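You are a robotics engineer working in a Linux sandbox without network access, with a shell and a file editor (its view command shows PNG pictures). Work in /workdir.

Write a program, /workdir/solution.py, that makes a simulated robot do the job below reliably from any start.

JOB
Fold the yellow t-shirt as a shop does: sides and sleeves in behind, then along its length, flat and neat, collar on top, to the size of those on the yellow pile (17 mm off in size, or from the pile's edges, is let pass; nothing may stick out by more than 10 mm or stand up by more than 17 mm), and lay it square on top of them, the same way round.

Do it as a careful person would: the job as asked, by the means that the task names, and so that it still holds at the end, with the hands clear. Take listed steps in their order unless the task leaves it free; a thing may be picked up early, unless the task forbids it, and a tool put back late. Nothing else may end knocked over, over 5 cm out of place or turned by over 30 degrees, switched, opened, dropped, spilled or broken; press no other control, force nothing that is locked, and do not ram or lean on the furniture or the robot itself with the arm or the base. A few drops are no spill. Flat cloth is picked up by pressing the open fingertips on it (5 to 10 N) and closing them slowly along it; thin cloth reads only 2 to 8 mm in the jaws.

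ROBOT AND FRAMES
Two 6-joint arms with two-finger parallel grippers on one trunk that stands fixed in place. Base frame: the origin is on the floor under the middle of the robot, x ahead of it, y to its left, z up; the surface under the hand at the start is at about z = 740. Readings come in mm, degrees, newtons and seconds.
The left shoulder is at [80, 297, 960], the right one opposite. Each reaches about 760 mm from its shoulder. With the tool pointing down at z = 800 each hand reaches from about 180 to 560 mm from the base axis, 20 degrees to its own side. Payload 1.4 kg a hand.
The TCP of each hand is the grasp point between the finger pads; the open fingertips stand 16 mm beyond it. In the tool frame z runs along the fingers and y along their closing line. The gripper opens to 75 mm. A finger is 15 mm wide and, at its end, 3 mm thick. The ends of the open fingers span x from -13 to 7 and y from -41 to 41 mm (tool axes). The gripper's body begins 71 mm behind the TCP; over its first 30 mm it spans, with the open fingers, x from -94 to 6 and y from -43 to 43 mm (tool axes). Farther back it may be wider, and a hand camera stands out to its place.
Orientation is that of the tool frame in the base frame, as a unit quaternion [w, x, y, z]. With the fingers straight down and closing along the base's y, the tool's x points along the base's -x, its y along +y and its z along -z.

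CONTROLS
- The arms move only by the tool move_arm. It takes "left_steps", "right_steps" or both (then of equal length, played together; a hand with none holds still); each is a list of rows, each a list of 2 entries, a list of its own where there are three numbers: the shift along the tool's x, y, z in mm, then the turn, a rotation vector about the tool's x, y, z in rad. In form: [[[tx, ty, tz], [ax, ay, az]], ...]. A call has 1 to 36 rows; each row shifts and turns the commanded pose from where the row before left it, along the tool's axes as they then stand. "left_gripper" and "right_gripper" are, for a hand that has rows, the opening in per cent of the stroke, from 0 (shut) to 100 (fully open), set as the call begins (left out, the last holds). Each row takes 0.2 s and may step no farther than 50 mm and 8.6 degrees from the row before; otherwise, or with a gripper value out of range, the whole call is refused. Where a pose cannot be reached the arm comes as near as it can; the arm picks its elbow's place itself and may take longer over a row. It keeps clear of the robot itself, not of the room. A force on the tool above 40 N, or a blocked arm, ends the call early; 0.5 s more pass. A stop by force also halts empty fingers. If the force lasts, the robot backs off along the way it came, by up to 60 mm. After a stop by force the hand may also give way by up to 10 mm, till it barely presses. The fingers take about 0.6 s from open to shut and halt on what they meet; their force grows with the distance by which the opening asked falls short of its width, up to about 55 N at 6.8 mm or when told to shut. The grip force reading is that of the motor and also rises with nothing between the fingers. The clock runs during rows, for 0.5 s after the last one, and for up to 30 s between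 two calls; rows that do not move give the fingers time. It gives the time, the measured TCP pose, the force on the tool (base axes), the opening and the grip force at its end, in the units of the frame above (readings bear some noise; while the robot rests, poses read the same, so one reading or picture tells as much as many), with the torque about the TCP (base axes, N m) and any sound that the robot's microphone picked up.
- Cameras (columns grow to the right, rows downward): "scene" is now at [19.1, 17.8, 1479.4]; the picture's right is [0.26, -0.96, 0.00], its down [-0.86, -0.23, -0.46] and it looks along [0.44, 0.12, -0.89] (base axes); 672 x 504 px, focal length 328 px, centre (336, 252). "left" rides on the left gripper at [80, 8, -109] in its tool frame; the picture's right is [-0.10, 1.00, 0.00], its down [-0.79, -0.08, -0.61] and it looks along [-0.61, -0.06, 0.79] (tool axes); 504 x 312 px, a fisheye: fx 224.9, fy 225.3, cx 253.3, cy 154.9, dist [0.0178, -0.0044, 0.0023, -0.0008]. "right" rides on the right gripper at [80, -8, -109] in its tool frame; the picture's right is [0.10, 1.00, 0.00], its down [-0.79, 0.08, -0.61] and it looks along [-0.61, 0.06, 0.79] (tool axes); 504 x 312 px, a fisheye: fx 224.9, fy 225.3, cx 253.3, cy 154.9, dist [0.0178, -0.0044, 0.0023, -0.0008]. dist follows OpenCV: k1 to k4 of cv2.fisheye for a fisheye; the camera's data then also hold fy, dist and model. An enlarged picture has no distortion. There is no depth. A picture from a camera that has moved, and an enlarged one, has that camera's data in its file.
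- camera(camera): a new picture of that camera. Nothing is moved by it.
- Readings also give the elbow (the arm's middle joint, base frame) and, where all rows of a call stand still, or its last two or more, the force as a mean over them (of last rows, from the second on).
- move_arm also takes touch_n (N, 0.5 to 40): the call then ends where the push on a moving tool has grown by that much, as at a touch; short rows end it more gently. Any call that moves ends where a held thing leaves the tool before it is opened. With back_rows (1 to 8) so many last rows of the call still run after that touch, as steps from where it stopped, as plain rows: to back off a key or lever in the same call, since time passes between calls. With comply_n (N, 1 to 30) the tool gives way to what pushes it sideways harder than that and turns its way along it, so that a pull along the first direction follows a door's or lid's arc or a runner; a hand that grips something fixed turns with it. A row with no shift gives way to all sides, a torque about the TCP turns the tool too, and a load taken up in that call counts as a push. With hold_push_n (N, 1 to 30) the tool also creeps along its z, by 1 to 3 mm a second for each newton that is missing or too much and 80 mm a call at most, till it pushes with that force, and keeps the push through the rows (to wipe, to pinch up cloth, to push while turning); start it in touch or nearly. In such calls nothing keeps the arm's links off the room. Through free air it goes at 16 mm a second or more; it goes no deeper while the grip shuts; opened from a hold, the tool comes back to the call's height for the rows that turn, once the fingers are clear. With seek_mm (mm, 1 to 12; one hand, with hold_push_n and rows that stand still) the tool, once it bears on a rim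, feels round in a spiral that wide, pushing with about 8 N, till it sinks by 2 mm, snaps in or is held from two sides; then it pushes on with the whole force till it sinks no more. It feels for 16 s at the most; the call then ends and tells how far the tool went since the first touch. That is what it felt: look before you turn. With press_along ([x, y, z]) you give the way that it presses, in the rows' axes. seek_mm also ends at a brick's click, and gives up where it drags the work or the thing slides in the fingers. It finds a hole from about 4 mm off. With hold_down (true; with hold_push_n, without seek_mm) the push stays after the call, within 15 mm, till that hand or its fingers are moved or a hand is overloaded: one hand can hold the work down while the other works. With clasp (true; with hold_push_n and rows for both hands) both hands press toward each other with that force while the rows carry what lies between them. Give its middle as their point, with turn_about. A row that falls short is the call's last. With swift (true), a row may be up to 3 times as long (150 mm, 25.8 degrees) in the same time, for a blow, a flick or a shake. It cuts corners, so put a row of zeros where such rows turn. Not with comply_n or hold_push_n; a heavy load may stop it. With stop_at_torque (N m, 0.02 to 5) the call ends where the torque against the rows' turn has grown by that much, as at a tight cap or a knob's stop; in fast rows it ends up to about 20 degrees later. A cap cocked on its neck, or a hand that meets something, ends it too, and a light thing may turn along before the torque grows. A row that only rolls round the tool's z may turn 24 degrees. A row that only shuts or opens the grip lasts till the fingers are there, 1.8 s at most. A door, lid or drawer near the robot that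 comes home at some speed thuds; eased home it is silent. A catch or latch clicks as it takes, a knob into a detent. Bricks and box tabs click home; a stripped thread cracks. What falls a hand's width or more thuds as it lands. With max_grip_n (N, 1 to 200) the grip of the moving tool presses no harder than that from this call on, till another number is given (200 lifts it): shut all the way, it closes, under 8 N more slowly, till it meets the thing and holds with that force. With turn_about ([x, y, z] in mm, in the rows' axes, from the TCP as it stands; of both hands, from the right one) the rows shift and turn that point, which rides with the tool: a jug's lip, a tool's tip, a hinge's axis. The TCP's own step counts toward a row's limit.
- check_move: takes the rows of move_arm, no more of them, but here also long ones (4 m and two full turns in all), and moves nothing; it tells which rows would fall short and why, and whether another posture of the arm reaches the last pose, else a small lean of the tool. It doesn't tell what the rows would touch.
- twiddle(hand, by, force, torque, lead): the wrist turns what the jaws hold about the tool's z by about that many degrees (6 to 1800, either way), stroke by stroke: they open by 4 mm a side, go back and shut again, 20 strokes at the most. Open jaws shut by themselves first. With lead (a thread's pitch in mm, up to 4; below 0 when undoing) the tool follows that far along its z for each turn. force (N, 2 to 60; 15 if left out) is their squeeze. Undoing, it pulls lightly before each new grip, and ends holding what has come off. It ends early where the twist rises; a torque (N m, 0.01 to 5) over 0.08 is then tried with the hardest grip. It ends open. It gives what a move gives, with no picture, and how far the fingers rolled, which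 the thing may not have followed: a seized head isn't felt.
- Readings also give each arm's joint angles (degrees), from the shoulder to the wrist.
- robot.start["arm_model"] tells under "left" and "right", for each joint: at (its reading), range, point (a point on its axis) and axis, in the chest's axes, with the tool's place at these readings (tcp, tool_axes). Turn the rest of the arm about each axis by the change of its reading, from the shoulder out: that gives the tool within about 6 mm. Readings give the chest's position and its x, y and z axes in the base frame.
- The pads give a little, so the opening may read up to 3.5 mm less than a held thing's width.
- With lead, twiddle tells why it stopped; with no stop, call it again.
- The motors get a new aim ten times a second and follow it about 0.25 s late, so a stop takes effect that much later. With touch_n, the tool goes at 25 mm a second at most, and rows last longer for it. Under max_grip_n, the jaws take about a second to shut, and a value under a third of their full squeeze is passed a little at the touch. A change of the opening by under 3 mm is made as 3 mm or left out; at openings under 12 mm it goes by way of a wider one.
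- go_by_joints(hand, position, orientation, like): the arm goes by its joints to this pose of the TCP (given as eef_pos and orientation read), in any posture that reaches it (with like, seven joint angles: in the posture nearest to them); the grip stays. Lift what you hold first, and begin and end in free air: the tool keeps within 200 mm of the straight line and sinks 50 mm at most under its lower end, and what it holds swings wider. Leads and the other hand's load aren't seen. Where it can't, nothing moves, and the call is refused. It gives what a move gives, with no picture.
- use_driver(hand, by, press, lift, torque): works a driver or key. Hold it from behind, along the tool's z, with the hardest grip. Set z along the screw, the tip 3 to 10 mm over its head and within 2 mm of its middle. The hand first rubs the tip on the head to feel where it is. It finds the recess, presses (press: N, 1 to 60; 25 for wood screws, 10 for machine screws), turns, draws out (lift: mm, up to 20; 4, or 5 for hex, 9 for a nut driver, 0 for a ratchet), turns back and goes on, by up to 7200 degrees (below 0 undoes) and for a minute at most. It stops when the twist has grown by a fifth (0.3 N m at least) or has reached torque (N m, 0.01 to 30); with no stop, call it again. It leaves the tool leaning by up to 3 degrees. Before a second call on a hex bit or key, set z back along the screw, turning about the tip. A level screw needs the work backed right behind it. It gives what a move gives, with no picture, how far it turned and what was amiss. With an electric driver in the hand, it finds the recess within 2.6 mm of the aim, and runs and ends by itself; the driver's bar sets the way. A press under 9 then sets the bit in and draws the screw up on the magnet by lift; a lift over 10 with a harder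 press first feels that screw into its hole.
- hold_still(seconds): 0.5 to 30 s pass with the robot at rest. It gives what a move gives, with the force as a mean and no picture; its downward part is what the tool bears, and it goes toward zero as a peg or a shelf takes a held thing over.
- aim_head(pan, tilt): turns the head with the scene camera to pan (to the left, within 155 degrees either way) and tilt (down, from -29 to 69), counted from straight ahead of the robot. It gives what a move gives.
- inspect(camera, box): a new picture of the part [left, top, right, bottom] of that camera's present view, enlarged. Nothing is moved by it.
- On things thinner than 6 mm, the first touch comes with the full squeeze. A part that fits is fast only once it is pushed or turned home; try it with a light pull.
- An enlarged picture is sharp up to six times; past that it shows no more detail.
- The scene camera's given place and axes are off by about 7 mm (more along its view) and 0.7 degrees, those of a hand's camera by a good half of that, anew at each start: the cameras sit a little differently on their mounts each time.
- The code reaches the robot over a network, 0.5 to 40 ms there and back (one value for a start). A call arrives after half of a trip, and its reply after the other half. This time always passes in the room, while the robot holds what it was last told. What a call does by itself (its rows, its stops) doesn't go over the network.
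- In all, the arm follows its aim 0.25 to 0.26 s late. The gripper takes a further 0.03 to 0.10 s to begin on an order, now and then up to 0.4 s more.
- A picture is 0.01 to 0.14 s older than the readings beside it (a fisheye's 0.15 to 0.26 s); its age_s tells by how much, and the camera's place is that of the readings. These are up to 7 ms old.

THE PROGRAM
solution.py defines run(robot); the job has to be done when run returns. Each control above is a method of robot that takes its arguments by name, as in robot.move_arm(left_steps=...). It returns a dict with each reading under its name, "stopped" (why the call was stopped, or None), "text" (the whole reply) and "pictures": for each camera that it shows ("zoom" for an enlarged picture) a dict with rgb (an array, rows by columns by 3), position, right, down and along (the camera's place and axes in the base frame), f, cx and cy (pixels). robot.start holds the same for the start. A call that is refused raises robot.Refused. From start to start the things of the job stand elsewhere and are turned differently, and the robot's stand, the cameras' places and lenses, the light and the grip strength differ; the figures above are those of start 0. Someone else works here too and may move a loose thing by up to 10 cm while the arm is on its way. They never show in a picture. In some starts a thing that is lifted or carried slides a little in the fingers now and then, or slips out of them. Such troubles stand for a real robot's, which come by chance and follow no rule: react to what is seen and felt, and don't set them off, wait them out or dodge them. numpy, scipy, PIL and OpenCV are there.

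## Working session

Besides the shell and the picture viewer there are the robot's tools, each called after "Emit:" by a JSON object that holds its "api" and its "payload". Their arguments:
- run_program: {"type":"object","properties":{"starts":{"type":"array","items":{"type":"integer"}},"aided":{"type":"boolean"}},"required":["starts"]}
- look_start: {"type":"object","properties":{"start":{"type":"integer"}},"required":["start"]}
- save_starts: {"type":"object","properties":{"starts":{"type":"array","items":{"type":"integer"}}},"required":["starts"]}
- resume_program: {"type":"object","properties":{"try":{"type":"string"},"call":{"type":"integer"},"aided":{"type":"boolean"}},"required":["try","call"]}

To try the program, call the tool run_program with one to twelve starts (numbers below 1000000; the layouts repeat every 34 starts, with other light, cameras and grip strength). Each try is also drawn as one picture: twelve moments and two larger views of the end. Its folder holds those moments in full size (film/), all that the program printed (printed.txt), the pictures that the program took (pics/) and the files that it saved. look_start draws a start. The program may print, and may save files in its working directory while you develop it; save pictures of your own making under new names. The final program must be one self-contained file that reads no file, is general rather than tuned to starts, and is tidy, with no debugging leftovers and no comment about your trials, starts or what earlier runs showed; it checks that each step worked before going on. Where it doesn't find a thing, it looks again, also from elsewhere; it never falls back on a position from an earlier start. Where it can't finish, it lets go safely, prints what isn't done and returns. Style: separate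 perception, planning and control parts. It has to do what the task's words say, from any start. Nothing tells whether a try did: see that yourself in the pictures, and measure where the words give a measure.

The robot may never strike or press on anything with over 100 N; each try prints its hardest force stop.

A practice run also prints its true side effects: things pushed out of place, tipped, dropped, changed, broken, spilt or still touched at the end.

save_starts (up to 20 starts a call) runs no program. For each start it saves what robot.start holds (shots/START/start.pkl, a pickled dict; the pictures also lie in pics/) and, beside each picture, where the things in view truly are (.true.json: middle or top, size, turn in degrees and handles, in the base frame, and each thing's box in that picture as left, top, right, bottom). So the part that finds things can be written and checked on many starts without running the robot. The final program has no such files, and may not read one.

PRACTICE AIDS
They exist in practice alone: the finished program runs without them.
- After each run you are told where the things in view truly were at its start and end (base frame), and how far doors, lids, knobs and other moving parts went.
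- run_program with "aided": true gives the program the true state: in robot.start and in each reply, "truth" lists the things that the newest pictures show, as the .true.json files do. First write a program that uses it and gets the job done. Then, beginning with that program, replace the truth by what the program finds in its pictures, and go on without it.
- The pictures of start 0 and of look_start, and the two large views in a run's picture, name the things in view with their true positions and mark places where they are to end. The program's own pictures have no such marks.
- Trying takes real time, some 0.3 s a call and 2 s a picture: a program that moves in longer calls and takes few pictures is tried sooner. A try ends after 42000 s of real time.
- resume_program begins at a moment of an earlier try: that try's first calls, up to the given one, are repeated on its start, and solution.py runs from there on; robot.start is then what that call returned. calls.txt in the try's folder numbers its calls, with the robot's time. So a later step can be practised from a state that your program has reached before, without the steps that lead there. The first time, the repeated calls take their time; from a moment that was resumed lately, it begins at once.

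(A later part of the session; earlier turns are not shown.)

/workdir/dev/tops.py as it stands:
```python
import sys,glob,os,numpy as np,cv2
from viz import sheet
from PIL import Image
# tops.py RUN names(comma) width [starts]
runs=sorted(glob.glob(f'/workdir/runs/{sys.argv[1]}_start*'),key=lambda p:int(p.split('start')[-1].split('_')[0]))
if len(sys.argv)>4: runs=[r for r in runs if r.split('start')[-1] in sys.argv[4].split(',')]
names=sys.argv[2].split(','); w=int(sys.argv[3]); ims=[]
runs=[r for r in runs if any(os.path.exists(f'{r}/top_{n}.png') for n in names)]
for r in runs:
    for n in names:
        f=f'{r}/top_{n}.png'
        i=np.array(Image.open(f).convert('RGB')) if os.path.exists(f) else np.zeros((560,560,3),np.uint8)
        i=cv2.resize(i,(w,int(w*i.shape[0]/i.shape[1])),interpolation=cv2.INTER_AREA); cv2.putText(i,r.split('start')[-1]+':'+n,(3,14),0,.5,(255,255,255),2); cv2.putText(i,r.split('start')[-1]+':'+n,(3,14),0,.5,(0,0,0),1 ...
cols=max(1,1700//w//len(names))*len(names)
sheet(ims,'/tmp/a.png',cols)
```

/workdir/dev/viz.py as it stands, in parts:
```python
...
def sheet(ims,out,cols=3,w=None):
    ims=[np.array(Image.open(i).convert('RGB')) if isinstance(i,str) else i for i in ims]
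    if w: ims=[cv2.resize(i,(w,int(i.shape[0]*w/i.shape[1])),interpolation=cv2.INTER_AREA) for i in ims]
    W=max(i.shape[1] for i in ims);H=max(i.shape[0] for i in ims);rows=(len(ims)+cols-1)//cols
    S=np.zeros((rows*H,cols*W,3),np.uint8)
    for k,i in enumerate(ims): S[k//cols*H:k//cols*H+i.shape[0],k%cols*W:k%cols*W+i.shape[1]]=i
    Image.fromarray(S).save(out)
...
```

```bash
cd /workdir
cd dev; cat per.py | sed -n 1,358p; cat per2.py
```

```text
# ---------------------------------------------------------------- perception

TABLE_Z = 740.0
CLOTH_Z = 742.0


class Camera:
    """A picture with its lens and its pose in the base frame."""

    def __init__(self, picture):
        self.rgb = picture["rgb"]
        self.position = np.array(picture["position"], float)
        axes = np.array([picture["right"], picture["down"], picture["along"]], float).T
        self.axes = Rot.from_matrix(axes).as_matrix()
        self.focal = np.array([picture["f"], picture.get("fy", picture["f"])], float)
        self.centre = np.array([picture["cx"], picture["cy"]], float) - 0.5
        self.dist = np.array(picture["dist"]) if picture.get("model") == "fisheye" else None

    def moved(self, change, pivot=None):
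        """The camera shifted by change[:3] (mm) and turned by change[3:] (rad) about the pivot."""
        other = copy.copy(self)
        turn = Rot.from_rotvec(change[3:]).as_matrix()
        pivot = self.position if pivot is None else pivot
        other.position = pivot + turn @ (self.position - pivot) + change[:3]
        other.axes = turn @ self.axes
        return other

    def _bend(self, angle):
        return 1 + sum(k * angle ** (2 * i + 2) for i, k in enumerate(self.dist))

    def project(self, points):
        local = (np.asarray(points, float) - self.position) @ self.axes
        if self.dist is None:
            return self.centre + self.focal * local[..., :2] / local[..., 2:]
        radius = np.linalg.norm(local[..., :2], axis=-1, keepdims=True) + 1e-9
        angle = np.arctan2(radius, local[..., 2:])
        return self.centre + self.focal * local[..., :2] / radius * angle * self._bend(angle)

    def local_rays(self, pixels):
        flat = (np.asarray(pixels, float) - self.centre) / self.focal
        if self.dist is None:
            rays = np.concatenate([flat, np.ones_like(flat[..., :1])], -1)
            return rays / np.linalg.norm(rays, axis=-1, keepdims=True)
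        radius = np.linalg.norm(flat, axis=-1, keepdims=True) + 1e-9
        angle = radius
        for _ in range(5):
            angle = radius / self._bend(angle)
        return np.concatenate([flat / radius * np.sin(angle), np.cos(angle)], -1)

    def hit(self, local_rays, z):
        """Where rays meet the level plane at height z."""
        rays = local_rays @ self.axes.T
        return self.position[:2] + rays[..., :2] * (z - self.position[2]) / np.minimum(rays[..., 2:], -0.02)


def yellowness(rgb):
    """Green against blue with the tone curve undone, so that sun and shade read alike."""
    level = cv2.GaussianBlur(rgb.astype(np.float32), (0, 0), 0.8)
    light = np.log((level + 6) / (268 - level))
    return light[..., 1] - light[..., 2]


class Grid:
    """A view from above: rows run against x, columns against y."""

    def __init__(self, x_range=(60, 960), y_range=(-760, 700), cell=1.5):
        self.x1, self.y1, self.cell = x_range[1], y_range[1], cell
        self.xy = np.stack(np.meshgrid(np.arange(x_range[1], x_range[0], -cell),
                                       np.arange(y_range[1], y_range[0], -cell), indexing="ij"), -1)

    def index(self, xy):
        """(column, row) of base-frame points."""
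        xy = np.asarray(xy, float)
        return np.stack([self.y1 - xy[..., 1], self.x1 - xy[..., 0]], -1) / self.cell

    def point(self, index):
        index = np.asarray(index, float) * self.cell
        return np.stack([self.x1 - index[..., 1], self.y1 - index[..., 0]], -1)

    def render(self, camera, image, z):
        pixels = camera.project(np.dstack([self.xy, np.full(self.xy.shape[:2], z)])).astype(np.float32)
        return cv2.remap(image, pixels[..., 0], pixels[..., 1], cv2.INTER_LINEAR)

    def fill(self, polygon):
        mask = np.zeros(self.xy.shape[:2], np.uint8)
        cv2.fillPoly(mask, [np.round(self.index(polygon) * 16).astype(np.int32)], 1, shift=4)
        return mask

    def sample(self, image, xy):
        at = self.index(xy)
        return ndimage.map_coordinates(image, [at[..., 1], at[..., 0]], order=1, mode="nearest")

    def distance(self, mask):
        """Signed distance (mm) to the edge of the mask, below zero inside."""
        mask = mask.astype(np.uint8)
        outside = cv2.distanceTransform(1 - mask, cv2.DIST_L2, cv2.DIST_MASK_PRECISE)
        inside = cv2.distanceTransform(mask, cv2.DIST_L2, cv2.DIST_MASK_PRECISE)
        return cv2.GaussianBlur((outside - inside + mask - 0.5) * self.cell, (0, 0), 1.0)


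def direction(degrees):
    return np.array([np.cos(np.radians(degrees)), np.sin(np.radians(degrees))])


def bearing(way):
    return float(np.degrees(np.arctan2(way[1], way[0])))


class Frame:
    """A place on the table: u runs from hem to collar, v to the left of that."""

    def __init__(self, origin, angle):
        self.origin, self.angle = np.array(origin, float), float(angle)
        self.u, self.v = direction(angle), direction(angle + 90)

    def at(self, u, v):
        return self.origin + np.multiply.outer(u, self.u) + np.multiply.outer(v, self.v)

    def local(self, xy):
        return (np.asarray(xy) - self.origin) @ np.array([self.u, self.v]).T


# Half the outline of the flat shirt, (u, v) in mm from the middle of the hem.
HALF_OUTLINE = np.array([(0, 164.5), (259, 165), (261, 169), (251, 195), (252, 204), (330, 256), (339, 255),
                         (363, 216), (388, 170), (406, 127), (430, 65), (442, 53), (433, 42), (428, 22), (427, 0)])
OUTLINE = np.vstack([HALF_OUTLINE, HALF_OUTLINE[-2::-1] * (1, -1)])


def cloth_level(yellow, where):
    """The yellowness half way between the table's and the cloth's."""
    values = yellow[where]
    level = 0.8
    for _ in range(3):
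        if (values > level).sum() < 50 or (values < level).sum() < 50:
            break
        level = (np.median(values[values > level]) + np.median(values[values < level])) / 2
    return float(np.clip(level, 0.55, 1.15))


def edge_rays(camera):
    """Rays (camera axes) to the places where cloth meets table, leaving out the dark robot."""
    yellow = yellowness(camera.rgb)
    bright = cv2.GaussianBlur(camera.rgb.max(2).astype(np.float32), (0, 0), 0.8)
    level = cloth_level(yellow, bright > 70)
    cloth = yellow > level
    if not (cloth & (bright > 70)).any():
        return np.zeros((0, 3))
    dark = bright < 0.5 * np.percentile(bright[cloth & (bright > 70)], 25)
    usable = ~ndimage.binary_dilation(dark, iterations=4)
    pixels = []
    for axis, (a, b) in enumerate(((np.s_[:, :-1], np.s_[:, 1:]), (np.s_[:-1], np.s_[1:]))):
        rows, columns = np.nonzero((cloth[a] != cloth[b]) & usable[a])
        found = np.c_[columns, rows].astype(float)
        first, second = yellow[a][rows, columns], yellow[b][rows, columns]
        found[:, axis] += (level - first) / (second - first)
        pixels.append(found)
    return camera.local_rays(np.vstack(pixels))


def register(camera, grid, field, prior, pivot=None, z=CLOTH_Z):
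    """Move the camera till the cloth edges that it sees lie on those of the distance field.

    Returns the move, its covariance, and the share and number of edge points that then agree.
    """
    rays = edge_rays(camera)
    rays = rays[(rays @ camera.axes.T)[:, 2] < -0.15]
    rays = rays[np.abs(grid.sample(field, camera.hit(rays, z))) < 80]
    rays = rays[::max(1, len(rays) // 500)]
    change = np.zeros(6)
    if len(rays) < 30:
        return change, prior, 0.0, 0
    steps = np.diag([0.3] * 3 + [0.001] * 3)
    belief = np.linalg.inv(prior)
    for width in (40, 30, 20, 14, 10, 7, 5, 4, 3, 2.5, 2, 2, 2):
        gap = grid.sample(field, camera.moved(change, pivot).hit(rays, z))
        slope = np.array([(grid.sample(field, camera.moved(change + s, pivot).hit(rays, z)) - gap) / s.sum()
                          for s in steps]).T
        noise = np.maximum(np.linalg.norm(slope[:, 3:], axis=1) / camera.focal[0], 1.0)
        weight = 1 / (1 + (gap / noise / width) ** 2) ** 2 / noise ** 2 / (4 * width ** 2)
        normal = slope.T @ (weight[:, None] * slope) + belief
        change -= np.linalg.solve(normal, slope.T @ (weight * gap) + belief @ change)
    agree = np.abs(gap) < 2.5 * noise
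    return change, np.linalg.inv(normal), float(agree.mean()), int(agree.sum())


def fingertip_pixel(camera, expected):
    """The point of the dark finger near the expected pixel, or None where it doesn't stand out."""
    column, row = np.round(expected).astype(int)
    left, top = column - 24, row - 24
    window = cv2.GaussianBlur(camera.rgb.max(2).astype(np.float32), (0, 0), 0.7)[top:top + 60, left:left + 49]
    finger, ground = np.percentile(window[-15:], 10), np.percentile(window[:8], 10)
    if ground < 1.7 * finger + 10:
        return None
    labels, count = ndimage.label(window < (finger + ground) / 2)
    if not labels[-1].any():
        return None
    rows, columns = np.nonzero(labels == np.bincount(labels[-1])[1:].argmax() + 1)
    point = rows <= rows.min() + 2
    if rows.min() < 3 or point.sum() > 24:
        return None
    return np.array([columns[point].mean() + left, rows.min() + top])


class View:
    """What the scene camera shows of the table, seen from above."""

    def __init__(self, cameras, z=CLOTH_Z):
        self.grid, self.cameras = Grid(), cameras
        self.cloth = self.mask(z)

    def image(self, make, z):
        """One top view from all pictures; later, closer ones lie over earlier ones."""
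        merged = None
        for camera in self.cameras:
            layer = self.grid.render(camera, make(camera.rgb), z)
            seen = self.grid.render(camera, np.ones(camera.rgb.shape[:2], np.float32), z) > 0.999
            if merged is None:
                merged = layer
            merged[seen] = layer[seen]
        return merged

    def mask(self, z):
        """Yellow cloth, as if all of it lay at height z."""
        yellow = self.image(yellowness, z)
        colour = cv2.GaussianBlur(self.image(lambda rgb: rgb.astype(np.float32), z), (0, 0), 2)
        lit = colour.max(2) > 45
        mask = (yellow > cloth_level(yellow, lit)) & lit & (colour[..., 1] > 0.56 * colour[..., 0])
        return ndimage.binary_fill_holes(ndimage.binary_opening(mask, iterations=2))

    def blob(self, near, z=None):
        """The patch of cloth that covers most of the given polygon, or None."""
        labels, _ = ndimage.label(self.cloth if z is None else self.mask(z))
        counts = np.bincount(labels[self.grid.fill(near) > 0], minlength=2)[1:]
        return labels == counts.argmax() + 1 if counts.max() > 500 else None

    def contour(self, mask):
        contours, _ = cv2.findContours(mask.astype(np.uint8), cv2.RETR_EXTERNAL, cv2.CHAIN_APPROX_NONE)
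        return self.grid.point(max(contours, key=len)[:, 0])


def find_flat_shirt(view):
    """The frame of the spread-out shirt and the share of its outline that is seen, by template search."""
    grid, step = view.grid, 4
    coarse = cv2.resize(view.cloth.astype(np.float32), None, fx=1 / step, fy=1 / step, interpolation=cv2.INTER_AREA)
    size = 60
    coarse = cv2.copyMakeBorder(coarse, size, size, size, size, cv2.BORDER_CONSTANT) - 0.5
    best = (-np.inf,)
    for angle in range(-180, 180, 4):
        shape = Frame((0, 0), angle).at(OUTLINE[:, 0] - 220, OUTLINE[:, 1])
        body = np.zeros((2 * size + 1, 2 * size + 1), np.uint8)
        cv2.fillPoly(body, [np.round(size - shape[:, ::-1] / (grid.cell * step)).astype(np.int32)], 1)
        rim = cv2.dilate(body, np.ones((7, 7), np.uint8)) - body
        _, score, _, place = cv2.minMaxLoc(cv2.matchTemplate(coarse, body - rim.astype(np.float32), cv2.TM_CCORR))
        best = max(best, (score, angle, place))
    _, angle, place = best
    middle = grid.point((np.array(place) + 0.5) * step)
    return fit_outline(view, Frame(middle - 220 * direction(angle), angle), OUTLINE)


def fit_outline(view, frame, outline, mask=None):
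    """Shift and turn the frame till the outline lies on the cloth's edge; also gives the share that does."""
    field = view.grid.distance(view.cloth if mask is None else mask)
    points = along_outline(outline, 5)

    def gaps(x):
        return view.grid.sample(field, Frame(x[:2], x[2]).at(*points.T))

    x = np.r_[frame.origin, frame.angle]
    for width in (12, 4):
        x = least_squares(gaps, x, loss="cauchy", f_scale=width, x_scale=[1, 1, 0.2], diff_step=None).x
    return Frame(x[:2], x[2]), float((np.abs(gaps(x)) < 8).mean())


def patch(view, mask, frame, u_range=(-60, 520), v_range=(-300, 300)):
    """The mask resampled in the frame's own axes, a millimetre a cell, with the u and v of its rows and columns."""
    u, v = np.arange(*u_range, dtype=float), np.arange(*v_range, dtype=float)
    return view.grid.sample(mask.astype(np.float32), frame.at(*np.meshgrid(u, v, indexing="ij"))) > 0.5, u, v


def side_edge(view, mask, frame, side, u_range):
    """u and v along the cloth's left (side 1) or right (side -1) edge."""
    cells, u, v = patch(view, mask, frame, u_range)
    rows = cells.any(1)
    return u[rows], side * np.where(cells[rows], side * v, -np.inf).max(1)


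def end_edge(view, mask, frame, end, v_range):
    """v and u along the cloth's collar-side (end 1) or hem-side (end -1) edge."""
    cells, u, v = patch(view, mask, frame, v_range=v_range)
    columns = cells.any(0)
    return v[columns], end * np.where(cells[:, columns].T, end * u, -np.inf).max(1)


def line_fit(x, y):
    """Slope and offset of a line through the points, little swayed by bumps."""
    fit = np.polyfit(x, y, 1)
    for _ in range(5):
        fit = np.polyfit(x, y, 1, w=1 / np.hypot(1, (y - np.polyval(fit, x)) / 3))
    return fit


def square_up(view, mask, frame, length):
    """The frame moved onto a folded piece: u along its side edges, the origin in the middle of its near end."""
    for _ in range(2):
        left, right = (line_fit(*side_edge(view, mask, frame, side, (20, length - 45))) for side in (1, -1))
        slope, offset = (left + right) / 2
        frame = Frame(frame.at(0, offset), frame.angle + np.degrees(np.arctan(slope)))
        frame = Frame(frame.at(np.median(end_edge(view, mask, frame, -1, (-70, 70))[1]), 0), frame.angle)
    return frame


def along_outline(outline, spacing):
    return np.vstack([np.linspace(a, b, max(1, int(np.linalg.norm(b - a) / spacing)), endpoint=False)
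                      for a, b in zip(outline, np.roll(outline, -1, 0))])


def outward_normals(ring, reach):
    tangent = np.roll(ring, -reach, 0) - np.roll(ring, reach, 0)
    area = (ring[:, 0] * np.roll(ring[:, 1], -1) - ring[:, 1] * np.roll(ring[:, 0], -1)).sum()
    return np.sign(area) * tangent[:, ::-1] * (1, -1) / (np.linalg.norm(tangent, axis=1, keepdims=True) + 1e-9)


class Shape:
    """An outline bent smoothly onto the cloth's edge: tells where each point of the pattern has got to."""

    KNOTS = np.array([(u, v) for u in (0, 110, 220, 330, 440) for v in (-260, -130, 0, 130, 260)], float)
    FREEDOM = np.r_[40, 25, 25, [9] * len(KNOTS)]

    def __init__(self, edge, frame, outline):
        self.start, self.weights = frame, np.zeros((len(self.FREEDOM), 2))
        points, edge = along_outline(outline, 5), frame.local(edge)
        edge_normals, basis = outward_normals(edge, 4)[::3], self._basis(points)
        edge = edge[::3]
        for width in (30, 30, 20, 20, 14, 10, 10, 7, 7, 5, 5, 4, 4):
            bent = points + basis @ self.weights
            normals = outward_normals(bent, 1)
            ours, theirs = np.c_[bent, width * normals], np.c_[edge, width * edge_normals]
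            i = np.r_[np.arange(len(bent)), cKDTree(ours).query(theirs)[1]]
            j = np.r_[cKDTree(theirs).query(ours)[1], np.arange(len(edge))]
            gaps = np.linalg.norm(edge[j] - bent[i], axis=1)
            trust = 1 / (1 + (gaps / width) ** 2) / width
            ways = np.vstack([normals[i], 0.15 * normals[i, ::-1] * (1, -1)]) * np.tile(trust, 2)[:, None]
            rows = (np.tile(basis[i], (2, 1))[:, :, None] * ways[:, None]).reshape(len(ways), -1)
            wanted = (np.tile(edge[j] - points[i], (2, 1)) * ways).sum(1)
            self.weights = np.linalg.solve(rows.T @ rows + 4 * np.eye(rows.shape[1]), rows.T @ wanted).reshape(-1, 2)
        self.share = float((gaps < 8).mean())
        self.strain = float(np.abs(self.weights[1:]).max())
        middle = self.at(np.array([0.0, 430.0]), np.zeros(2))
        self.frame = Frame(middle[0], frame.angle + bearing(np.diff(frame.local(middle), axis=0)[0]))

    def _basis(self, points):
        bumps = np.exp(-((points[..., None, :] - self.KNOTS) ** 2).sum(-1) / (2 * 110 ** 2))
        return np.concatenate([np.ones_like(points[..., :1]), (points - (220, 0)) / 200, bumps], -1) * self.FREEDOM

    def at(self, u, v):
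        points = np.stack([u, v], -1).astype(float)
        return self.start.at(*(points + self._basis(points) @ self.weights).T)

PILE_LENGTH, PILE_WIDTH, PILE_Z = 229.0, 189.0, 773.0
# Half the outline of a folded shirt, (u, v) in mm from the middle of its fold.
HALF_FOLDED = np.array([(0, 0), (1, 50), (9, 85), (25, 91), (200, 91), (204, 88), (213, 62), (221, 50), (214, 38), (210, 0)])
FOLDED = np.vstack([HALF_FOLDED, HALF_FOLDED[-2:0:-1] * (1, -1)])


def centred(middle, angle, length):
    return Frame(np.asarray(middle, float) - length / 2 * direction(angle), angle)


def match_outline(grid, evidence, outline, angles):
    """The frame in which the outline holds most of the evidence and has least of it around."""
    step, size, middle = 4, 60, outline[:, 0].max() / 2
    coarse = cv2.resize(evidence.astype(np.float32), None, fx=1 / step, fy=1 / step, interpolation=cv2.INTER_AREA)
    coarse = cv2.copyMakeBorder(coarse, size, size, size, size, cv2.BORDER_CONSTANT, value=-0.5)
    best = (-np.inf,)
    for angle in angles:
        shape = Frame((0, 0), angle).at(outline[:, 0] - middle, outline[:, 1])
        body = np.zeros((2 * size + 1, 2 * size + 1), np.uint8)
        cv2.fillPoly(body, [np.round(size - shape[:, ::-1] / (grid.cell * step)).astype(np.int32)], 1)
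        rim = cv2.dilate(body, np.ones((7, 7), np.uint8)) - body
        _, score, _, place = cv2.minMaxLoc(cv2.matchTemplate(coarse, body - rim.astype(np.float32), cv2.TM_CCORR))
        best = max(best, (score, angle, place))
    _, angle, place = best
    return centred(grid.point((np.array(place) + 0.5) * step), angle, 2 * middle)


def seen_at(camera, xy, z, plane):
    """Where points at height z appear in a top view that is drawn for the height of the plane."""
    foot, height = camera.position[:2], camera.position[2]
    return foot + (xy - foot) * (height - plane) / (height - z)


def find_pile(view, shirt):
    """The frame of the pile's top shirt and the share of its outline that is seen; the shirt's polygon is left out."""
    grid, camera, top = view.grid, view.cameras[-1], PILE_Z - 5
    mask = view.mask(top)
    unknown = cv2.dilate(grid.fill(seen_at(camera, shirt, CLOTH_Z, top)), np.ones((9, 9), np.uint8)) > 0
    unknown |= grid.fill(seen_at(camera, PLATE_TOP, PLATE[1, 2], top)) > 0
    frame = match_outline(grid, np.where(unknown, -0.1, mask - 0.5), FOLDED, range(-90, 90, 4))
    field, points = grid.distance(mask & ~unknown), along_outline(FOLDED, 4)
    facing = ((camera.position[:2] - frame.at(*points.T)) * (outward_normals(points, 3) @ [frame.u, frame.v])).sum(1) > 0
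    clear = grid.sample(grid.distance(unknown), frame.at(*points.T)) > 20

    def gaps(x):
        edge = Frame(x[:2], x[2]).at(*points.T)
        edge[facing] = seen_at(camera, edge[facing], TABLE_Z + 4, top)
        return (grid.sample(field, edge) * np.where(facing, 0.3, 1.0))[clear]

    x = np.r_[frame.origin, frame.angle]
    for width in (12, 3):
        x = least_squares(gaps, x, loss="cauchy", f_scale=width, x_scale=[1, 1, 0.4]).x
    return Frame(x[:2], x[2]), float((np.abs(gaps(x)) < 6).mean())


PLATE_TOP = np.array([(-120, -415), (163, -415), (163, 415), (-120, 415)], float)
```

```bash
cd /workdir/dev; cat p8.py; sed -n 100,182p job1.py; python3 tops.py 011 3,4,5 270; grep -h "VARIANT\|variant" ../runs/011_start*/log.txt | head -20
```

```text
def run(robot):
    J = Job(robot); m = J.m
    view = J.look(); F, share = find_flat_shirt(view)
    top = max((t for t in J.truth if "own_corners" not in t and "shirt" in t["name"]), key=lambda t: t["centre"][2])
    Q = Frame(np.array(top["centre"][:2]) - 114.5 * direction(top["yaw"] + 90), top["yaw"] + 90); note(f"pile {Q.origin} {Q.angle}")
    def shape_of(F, outline, name):
        view = J.look(rect(F, -60, 500, 300)); mask = view.blob(rect(F, 0, 400))
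        s = Shape(view.contour(mask), F, outline)
        note(f"{name}: shift {F.local(s.frame.origin)} {s.frame.angle - F.angle:.1f} share {s.share:.2f} strain {s.strain:.1f}")
        keep(name, view, s.frame, [s.at(*along_outline(outline, 10).T)])
        return s, mask, view.grid.distance(mask)
    s, mask, field = shape_of(F, OUTLINE, "0")
    T = centred(475, 160, -68)
    J.turn(s, T, field)
    s, mask, field = shape_of(T, OUTLINE, "1")
    hem, shoulder = [82, 88][VAR % 2], 97
    G = centred(465, 85, -73)
    J.flip(s, G, hem, shoulder, field)
    s, mask, field = shape_of(G, half_outline(hem, shoulder), "2")
    F = s.frame
    u, v = side_edge(J.view, mask, F, 1, (10, 400)); line = line_fit(u, v); note(f"  far edge {v[::43]}")
    J.fold_over(s, lambda u: np.polyval(line, u) - np.interp(u, (0, 400), (2 * hem * 0.96, 190)), ["across", "along"][VAR // 2 % 2], field)
    view = J.look(rect(F, -60, 500, 300), 748); mask = view.blob(rect(F, 0, 400))
    F3 = square_up(view, mask, F, 440)
    (ul, vl), (ur, vr) = side_edge(view, mask, F3, 1, (10, 400)), side_edge(view, mask, F3, -1, (10, 400))
    collar = np.percentile(end_edge(view, mask, F3, 1, (-70, 70))[1], 95)
    note(f"3: shift {F.local(F3.origin)} {F3.angle - F.angle:.1f} left {vl[::43]} right {vr[::43]} collar {collar}")
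    keep("3", view, F3, [rect(F3, 0, 418)])
    K = J.fold_length(F3, collar, np.median((vl - vr)[-40:]), [(30, 90), (30, 180), "one"][VAR % 3], view.grid.distance(mask))
    view = J.look(rect(K, -100, 350, 220), 754); mask = view.blob(rect(K, 0, 200))
    K2, length, width = fit_box(view, mask, K)
    note(f"4: shift {K.local(K2.origin)} {K2.angle - K.angle:.1f} size {length:.0f} {width:.0f}")
    keep("4", view, K2, [rect(K2, 0, 229)], z=760, u=(-60, 300), v=(-180, 180))
    J.drag(K2, Q, view.grid.distance(mask), lift=[16, 35][VAR // 6 % 2])
    view = J.look(rect(Q, -100, 330, 200), 790)
    keep("5", view, Q, [rect(Q, 0, 229)], z=795, u=(-60, 300), v=(-180, 180))
    state(m, "end")
            return {h: Goal(above(left + way * (h == "right"), z), bearing(way) + turn[h], 12, slack=slack) for h in HANDS}
        xl, xr = end["left"][0], end["right"][0]
        first = {h: g[h].but(np.r_[F.v * 20, 60], slack=.5) for h in HANDS}
        m.glide([first, line(232, 250, 340)], step=35)
        state(m, "top"); self.zoom(rect(G, -60, 500, 330), 900)
        m.glide([line(245, 350, 235), line(xl - 45, xr - 45, 38), line(xl, xr, 14, .5)], step=25)
        self.release({h: np.r_[G.v * 12, 55] for h in g})
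    def fold_over(self, shape, edge, style, field):
        """fold the near flap over so that its edge comes to v = edge(u)"""
        m = self.m; F = shape.frame
        spots = {"left": (16, -150), "right": (324, -239)}
        turn = {"across": {"left": 0, "right": 180}, "along": {"left": 90, "right": 90}}[style]
        lean = {"across": 8, "along": -12}[style]
        g = {h: Goal(above(shape.at(*spots[h]), 2), F.angle + turn[h], lean) for h in HANDS}
        self.pinch(g, field)
        got = {h: F.local(m.arms[h].tip[:2]) for h in g}; note(f"  got {got}")
        def arc(a, z=None):
            goals = {}
            for h in HANDS:
                u = got[h][0]; r = edge(u) - got[h][1]
                v = edge(u) - r * np.cos(a) - {"left": 14, "right": 18}[h] * a / np.pi
                goals[h] = replace(g[h], tip=above(F.at(u, v), z if z is not None else 8 + 0.8 * r * np.sin(a) + 22 * a / np.pi), slack=.4)
            return goals
        m.glide([arc(a) for a in np.radians([25, 55, 90, 125, 155, 175])] + [arc(np.pi, 20)], step=22)
        self.release({h: np.r_[F.v * 18, 50] for h in g})
    def fold_length(self, F, collar, width, style, field, keep_len=232):
        m = self.m
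        if style == "one":
            g = {"right": Goal(above(F.at(collar - 26, 0), 2), F.angle + 90, 20)}
        else:
            g = {"left": Goal(above(F.at(collar - 38, width / 2 - 12), 2), F.angle + style[0], 30, slack=0.05),
                 "right": Goal(above(F.at(collar - 36, -width / 2 + 14), 2), F.angle + style[1], 20, slack=0.05)}
        self.pinch(g, field, z=748, opening=46)
        got = {h: F.local(m.arms[h].tip[:2]) for h in g}; note(f"  got {got}")
        fold = collar - keep_len - 6
        def arc(a, z=None):
            goals = {}
            for h in g:
                r = got[h][0] - fold
                goals[h] = replace(g[h], tip=above(F.at(fold + r * np.cos(a) + 22 * a / np.pi, got[h][1]), z if z is not None else 8 + 0.8 * r * np.sin(a) + 26 * a / np.pi), slack=.5)
            return goals
        m.glide([arc(a) for a in np.radians([15, 40, 65, 90])], step=25)
        state(m, "mid", g); self.zoom(rect(F, -60, 500, 250), 800)
        m.glide([arc(a) for a in np.radians([115, 140, 160, 175])] + [arc(np.pi, 22)], step=22)
        self.zoom(rect(F, -100, 300, 200), 760)
        self.release({h: np.r_[-F.u * 25 + F.v * 8 * np.sign(got[h][1]), 50] for h in g})
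        return Frame(F.at(fold + 6, 0), F.angle + 180)
    def drag(self, K, Q, field, lift=16, lead=360, bend=0.0):
        m = self.m
        spot = np.array([13.0, -80]); start, end = K.at(*spot), Q.at(*spot)
        pull = bearing(spot - (112, 0))
        a0, a1 = K.angle + pull, Q.angle + pull + bend
        entry = end - lead * direction(a1); d = np.linalg.norm(entry - start)
        ctrl = [start, start + 0.25 * d * direction(a0 - 25), entry - 0.2 * d * direction(a1 + 25), entry]
        t = np.linspace(0, 1, 12)[:, None]
        path = np.vstack([(1 - t) ** 3 * ctrl[0] + 3 * (1 - t) ** 2 * t * ctrl[1] + 3 * (1 - t) * t ** 2 * ctrl[2] + t ** 3 * ctrl[3], np.linspace(entry, end, 10)[1:]])
        angle, angles = K.angle, [K.angle]
        for a, b in zip(path, path[1:]):
            angle += np.degrees(np.linalg.norm(b - a) / 178 * np.sin(np.radians(bearing(b - a) - angle - pull))); angles.append(angle)
        note(f"  drag path {path[::4].round().tolist()} predicted angle error {angle - Q.angle:.1f}")
        def height(p):
            out = np.linalg.norm(np.maximum(np.abs(Q.local(p) - (114.5, 0)) - (114.5, 94.5), 0))
            return 22 + (42 + lift - 22 + 10) * np.clip((170 - out) / 120, 0, 1)
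        def way(heading):
            return [Goal(above(p, height(p) if i else 2), heading + (a - K.angle) * (0.8 if i else 0), 25, slack=0.7 if i else 0.02) for i, (p, a) in enumerate(zip(path, angles))]
        heading = self.best("right", [way(x)[::5] for x in range(20, 101, 20)])[0].heading
        goals = way(heading); note(f"  heading {heading} pull {a0:.0f}")
        self.pinch({"right": goals[0]}, field, z=755, opening=60)
        m.glide([{"right": goals[0].but(UP * 20)}] + [{"right": g} for g in goals[1:12]], step=25); self.zoom(rect(Q, -100, 500, 350))
        m.glide([{"right": g} for g in goals[12:17]], step=20); self.zoom(rect(Q, -100, 400, 250))
        m.glide([{"right": g} for g in goals[17:]] + [{"right": replace(goals[-1], tip=above(end, 50))}], step=15); self.zoom(rect(Q, -100, 330, 200))
        self.release({"right": np.r_[direction(a1) * 25, 50]}, 55)

def fit_box(view, mask, frame):
    """frame (origin in the middle of its near end), length and width of the rectangle that the cloth's edge follows"""
    edge = view.contour(mask)
    (_, _, _) = cv2.minAreaRect(edge.astype(np.float32))
    local = frame.local(edge); lo, hi = np.percentile(local, 8, 0), np.percentile(local, 92, 0)
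    def gaps(x):
        return (np.abs(Frame(x[:2], x[2]).local(edge)) - x[3:]).max(1)
    x = np.r_[frame.at(*(lo + hi) / 2), frame.angle, (hi - lo) / 2]
    for width in (10, 3): x = least_squares(gaps, x, loss="cauchy", f_scale=width, x_scale=[1, 1, .4, 1, 1]).x
    return Frame(x[:2] - x[3] * direction(x[2]), x[2]), 2 * x[3], 2 * x[4]
```

View /tmp/a.png

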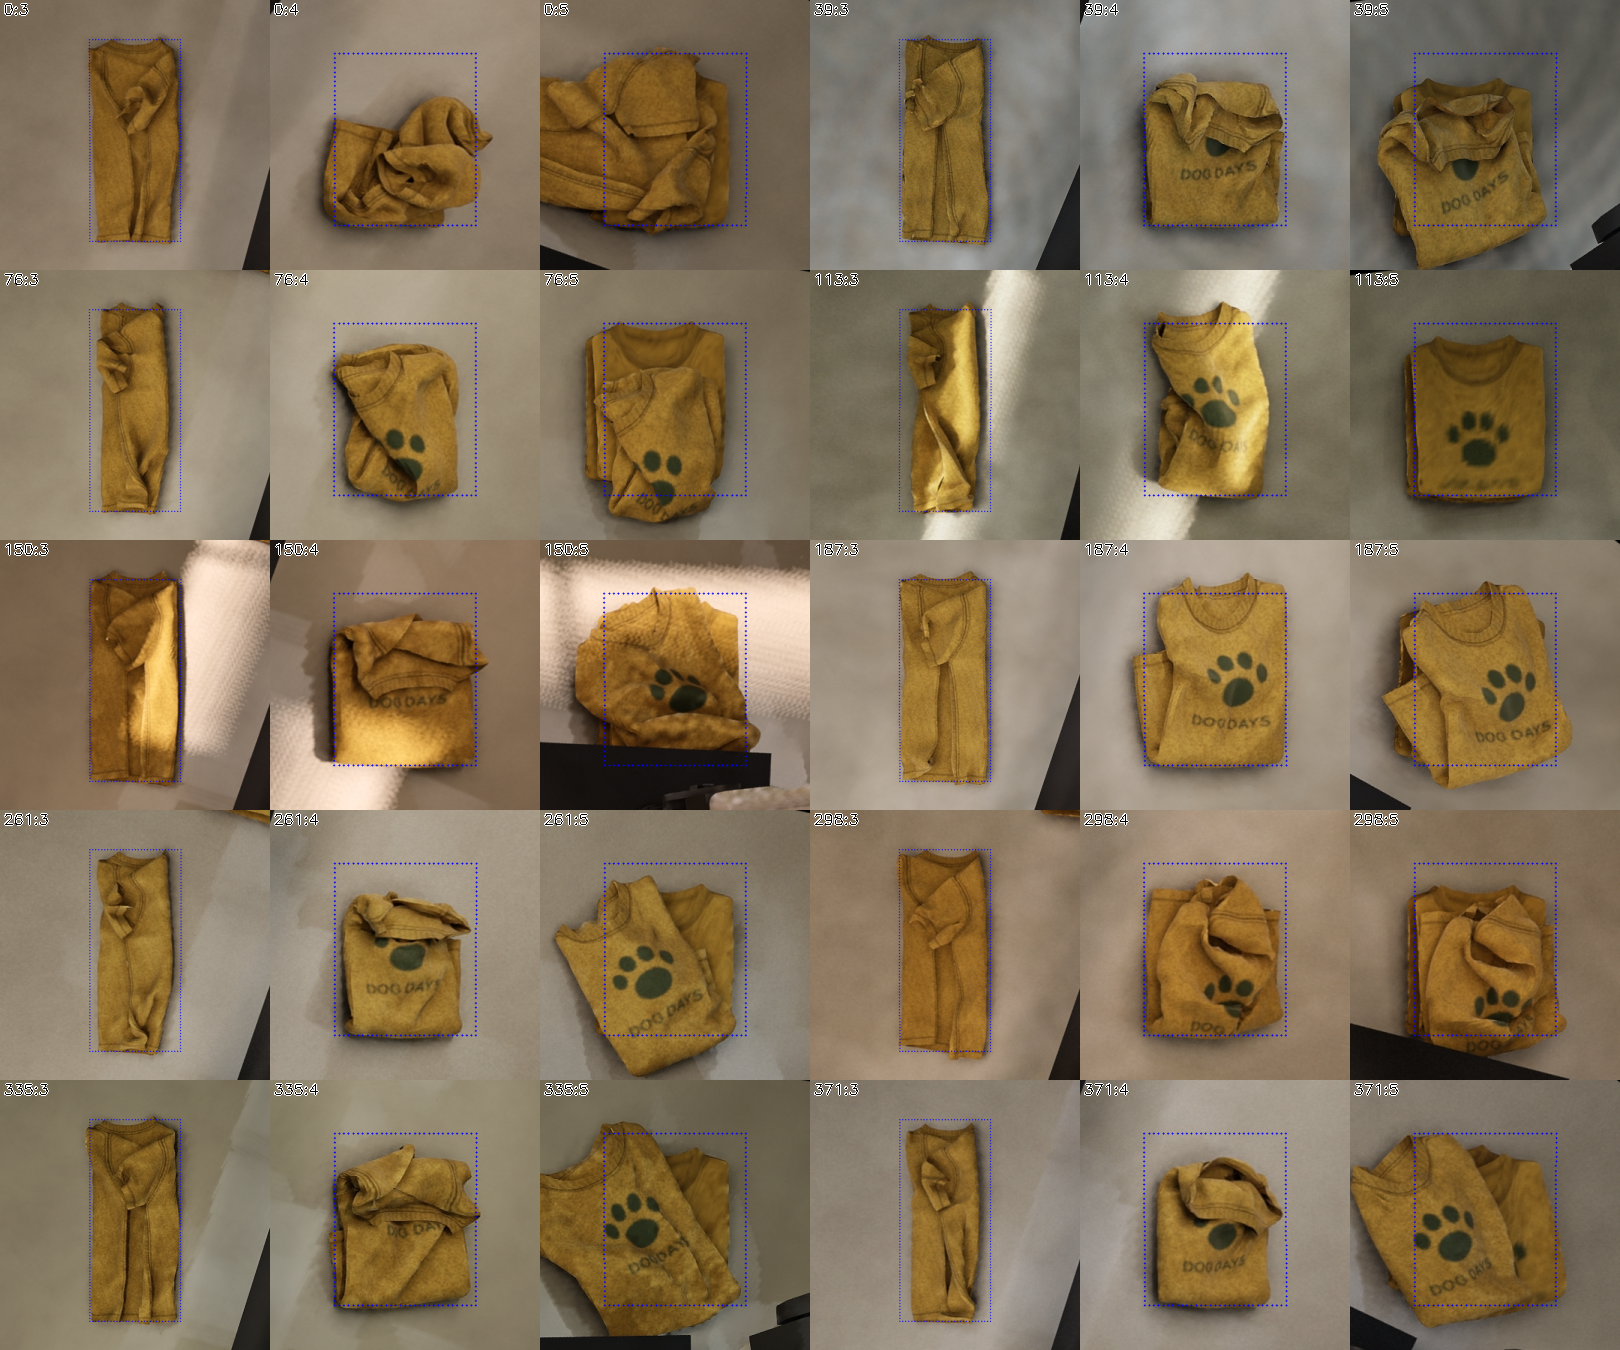

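```bash
cd /workdir/dev; python3 - <<'E'
import cv2,numpy as np
from viz import sheet
ims=[]
for s in (76,113,150,187,225,261,336,376):
    i=cv2.imread(f'/workdir/runs/013_start{s}/top_3.png')[...,::-1]
    ims.append(cv2.resize(i,None,fx=1.45,fy=1.45,interpolation=cv2.INTER_CUBIC))
sheet(ims,'/tmp/a.png',4)
E
for s in 76 113 150 187 225 261 336 376; do echo == $s; awk '/^2:/{f=1} /^PILE/{f=0} f' ../runs/013_start$s/log.txt | grep -E "landed|got|TRUTH|MISS" | cut -c1-170; done
```

```text
== 76
  landed {'left': (array([ 7.7, -2.2, -3.2]), 2.9), 'right': (array([ 7.9,  0.8, -4.8]), 0.0)}
  MISSED ['right']
  landed {'right': (array([ 8.9, -1.2, -5.1]), 2.5)}
  got {'left': array([   9.5, -142.7]), 'right': array([ 324.1, -240.2])}
  TRUTH top 777 own [[593, 371, 758], [611, 350, 750], [402, 75, 760], [528, 38, 769]] neck [416, -13, 742] corners [[362, -4, 743], [487, -48, 745], [675, 320, 750], [54
== 113
  landed {'left': (array([11.1, -5.3, -3.2]), 2.6), 'right': (array([ 2.5,  7.7, -1.6]), 3.1)}
  got {'left': array([   2.9, -131.8]), 'right': array([ 307.9, -246.2])}
  TRUTH top 773 own [[575, 402, 754], [595, 346, 756], [394, 66, 750], [547, 76, 773]] neck [408, 5, 742] corners [[356, 19, 747], [503, -34, 751], [676, 328, 750], [528,
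== 150
  landed {'left': (array([11.4, -6.1, -0.4]), 2.4), 'right': (array([-1. ,  0.4, -1.9]), 1.5)}
  got {'left': array([  12.4, -136.5]), 'right': array([ 317.2, -246.6])}
  TRUTH top 769 own [[588, 373, 755], [613, 351, 750], [416, 52, 747], [556, 44, 764]] neck [446, -28, 742] corners [[394, -22, 742], [535, -57, 752], [682, 327, 743], [5
== 187
  landed {'left': (array([ 9.4, -2.3,  7.3]), 3.2), 'right': (array([ 2.7,  8.4, -2. ]), 2.3)}
  got {'left': array([  11.5, -136.2]), 'right': array([ 318.8, -239.5])}
  TRUTH top 775 own [[588, 384, 765], [618, 353, 758], [406, 76, 748], [529, 52, 765]] neck [418, -8, 742] corners [[367, 3, 752], [506, -46, 749], [687, 326, 742], [557,
== 225
  landed {'left': (array([15. , -5.5, 10.3]), 3.4), 'right': (array([ 2.3, -2.9,  1.1]), 1.9)}
  got {'left': array([   8.6, -124.2]), 'right': array([ 320.5, -236.9])}
  TRUTH top 768 own [[596, 367, 750], [612, 324, 747], [392, 72, 747], [528, 48, 757]] neck [413, -12, 742] corners [[365, 3, 742], [491, -50, 751], [689, 309, 750], [553
== 261
  landed {'left': (array([18.3,  0.7, -5.8]), 2.5), 'right': (array([ 6.1,  6.3, -7.3]), 0.0)}
  MISSED ['right']
  landed {'right': (array([ 7.1,  0.3, -8. ]), 2.2)}
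  got {'left': array([  -3. , -123.2]), 'right': array([ 298.1, -227.6])}
  TRUTH top 782 own [[570, 422, 757], [607, 365, 754], [398, 92, 757], [499, 89, 767]] neck [409, 19, 742] corners [[378, 24, 761], [498, -21, 752], [678, 341, 752], [532
== 336
  landed {'left': (array([ 9.1, -4.8, -1.6]), 3.0), 'right': (array([ 2.1, -0.4, -3.1]), 0.0)}
  MISSED ['right']
  landed {'right': (array([11.3, -1.2, -5.3]), 3.4)}
  got {'left': array([  10.2, -134.5]), 'right': array([ 310.6, -227.1])}
  TRUTH top 775 own [[594, 382, 762], [626, 365, 749], [432, 60, 750], [543, 75, 765]] neck [464, -25, 742] corners [[411, -17, 742], [544, -50, 756], [690, 339, 744], [5
== 376
  landed {'left': (array([13.2, -4.6,  7.1]), 3.1), 'right': (array([0.3, 0.4, 0. ]), 1.4)}
  got {'left': array([   9.1, -127.2]), 'right': array([ 322.4, -234.6])}
  TRUTH top 787 own [[594, 391, 753], [620, 355, 765], [400, 84, 746], [485, 114, 768]] neck [416, 0, 742] corners [[361, 12, 743], [497, -35, 743], [686, 323, 744], [553
```

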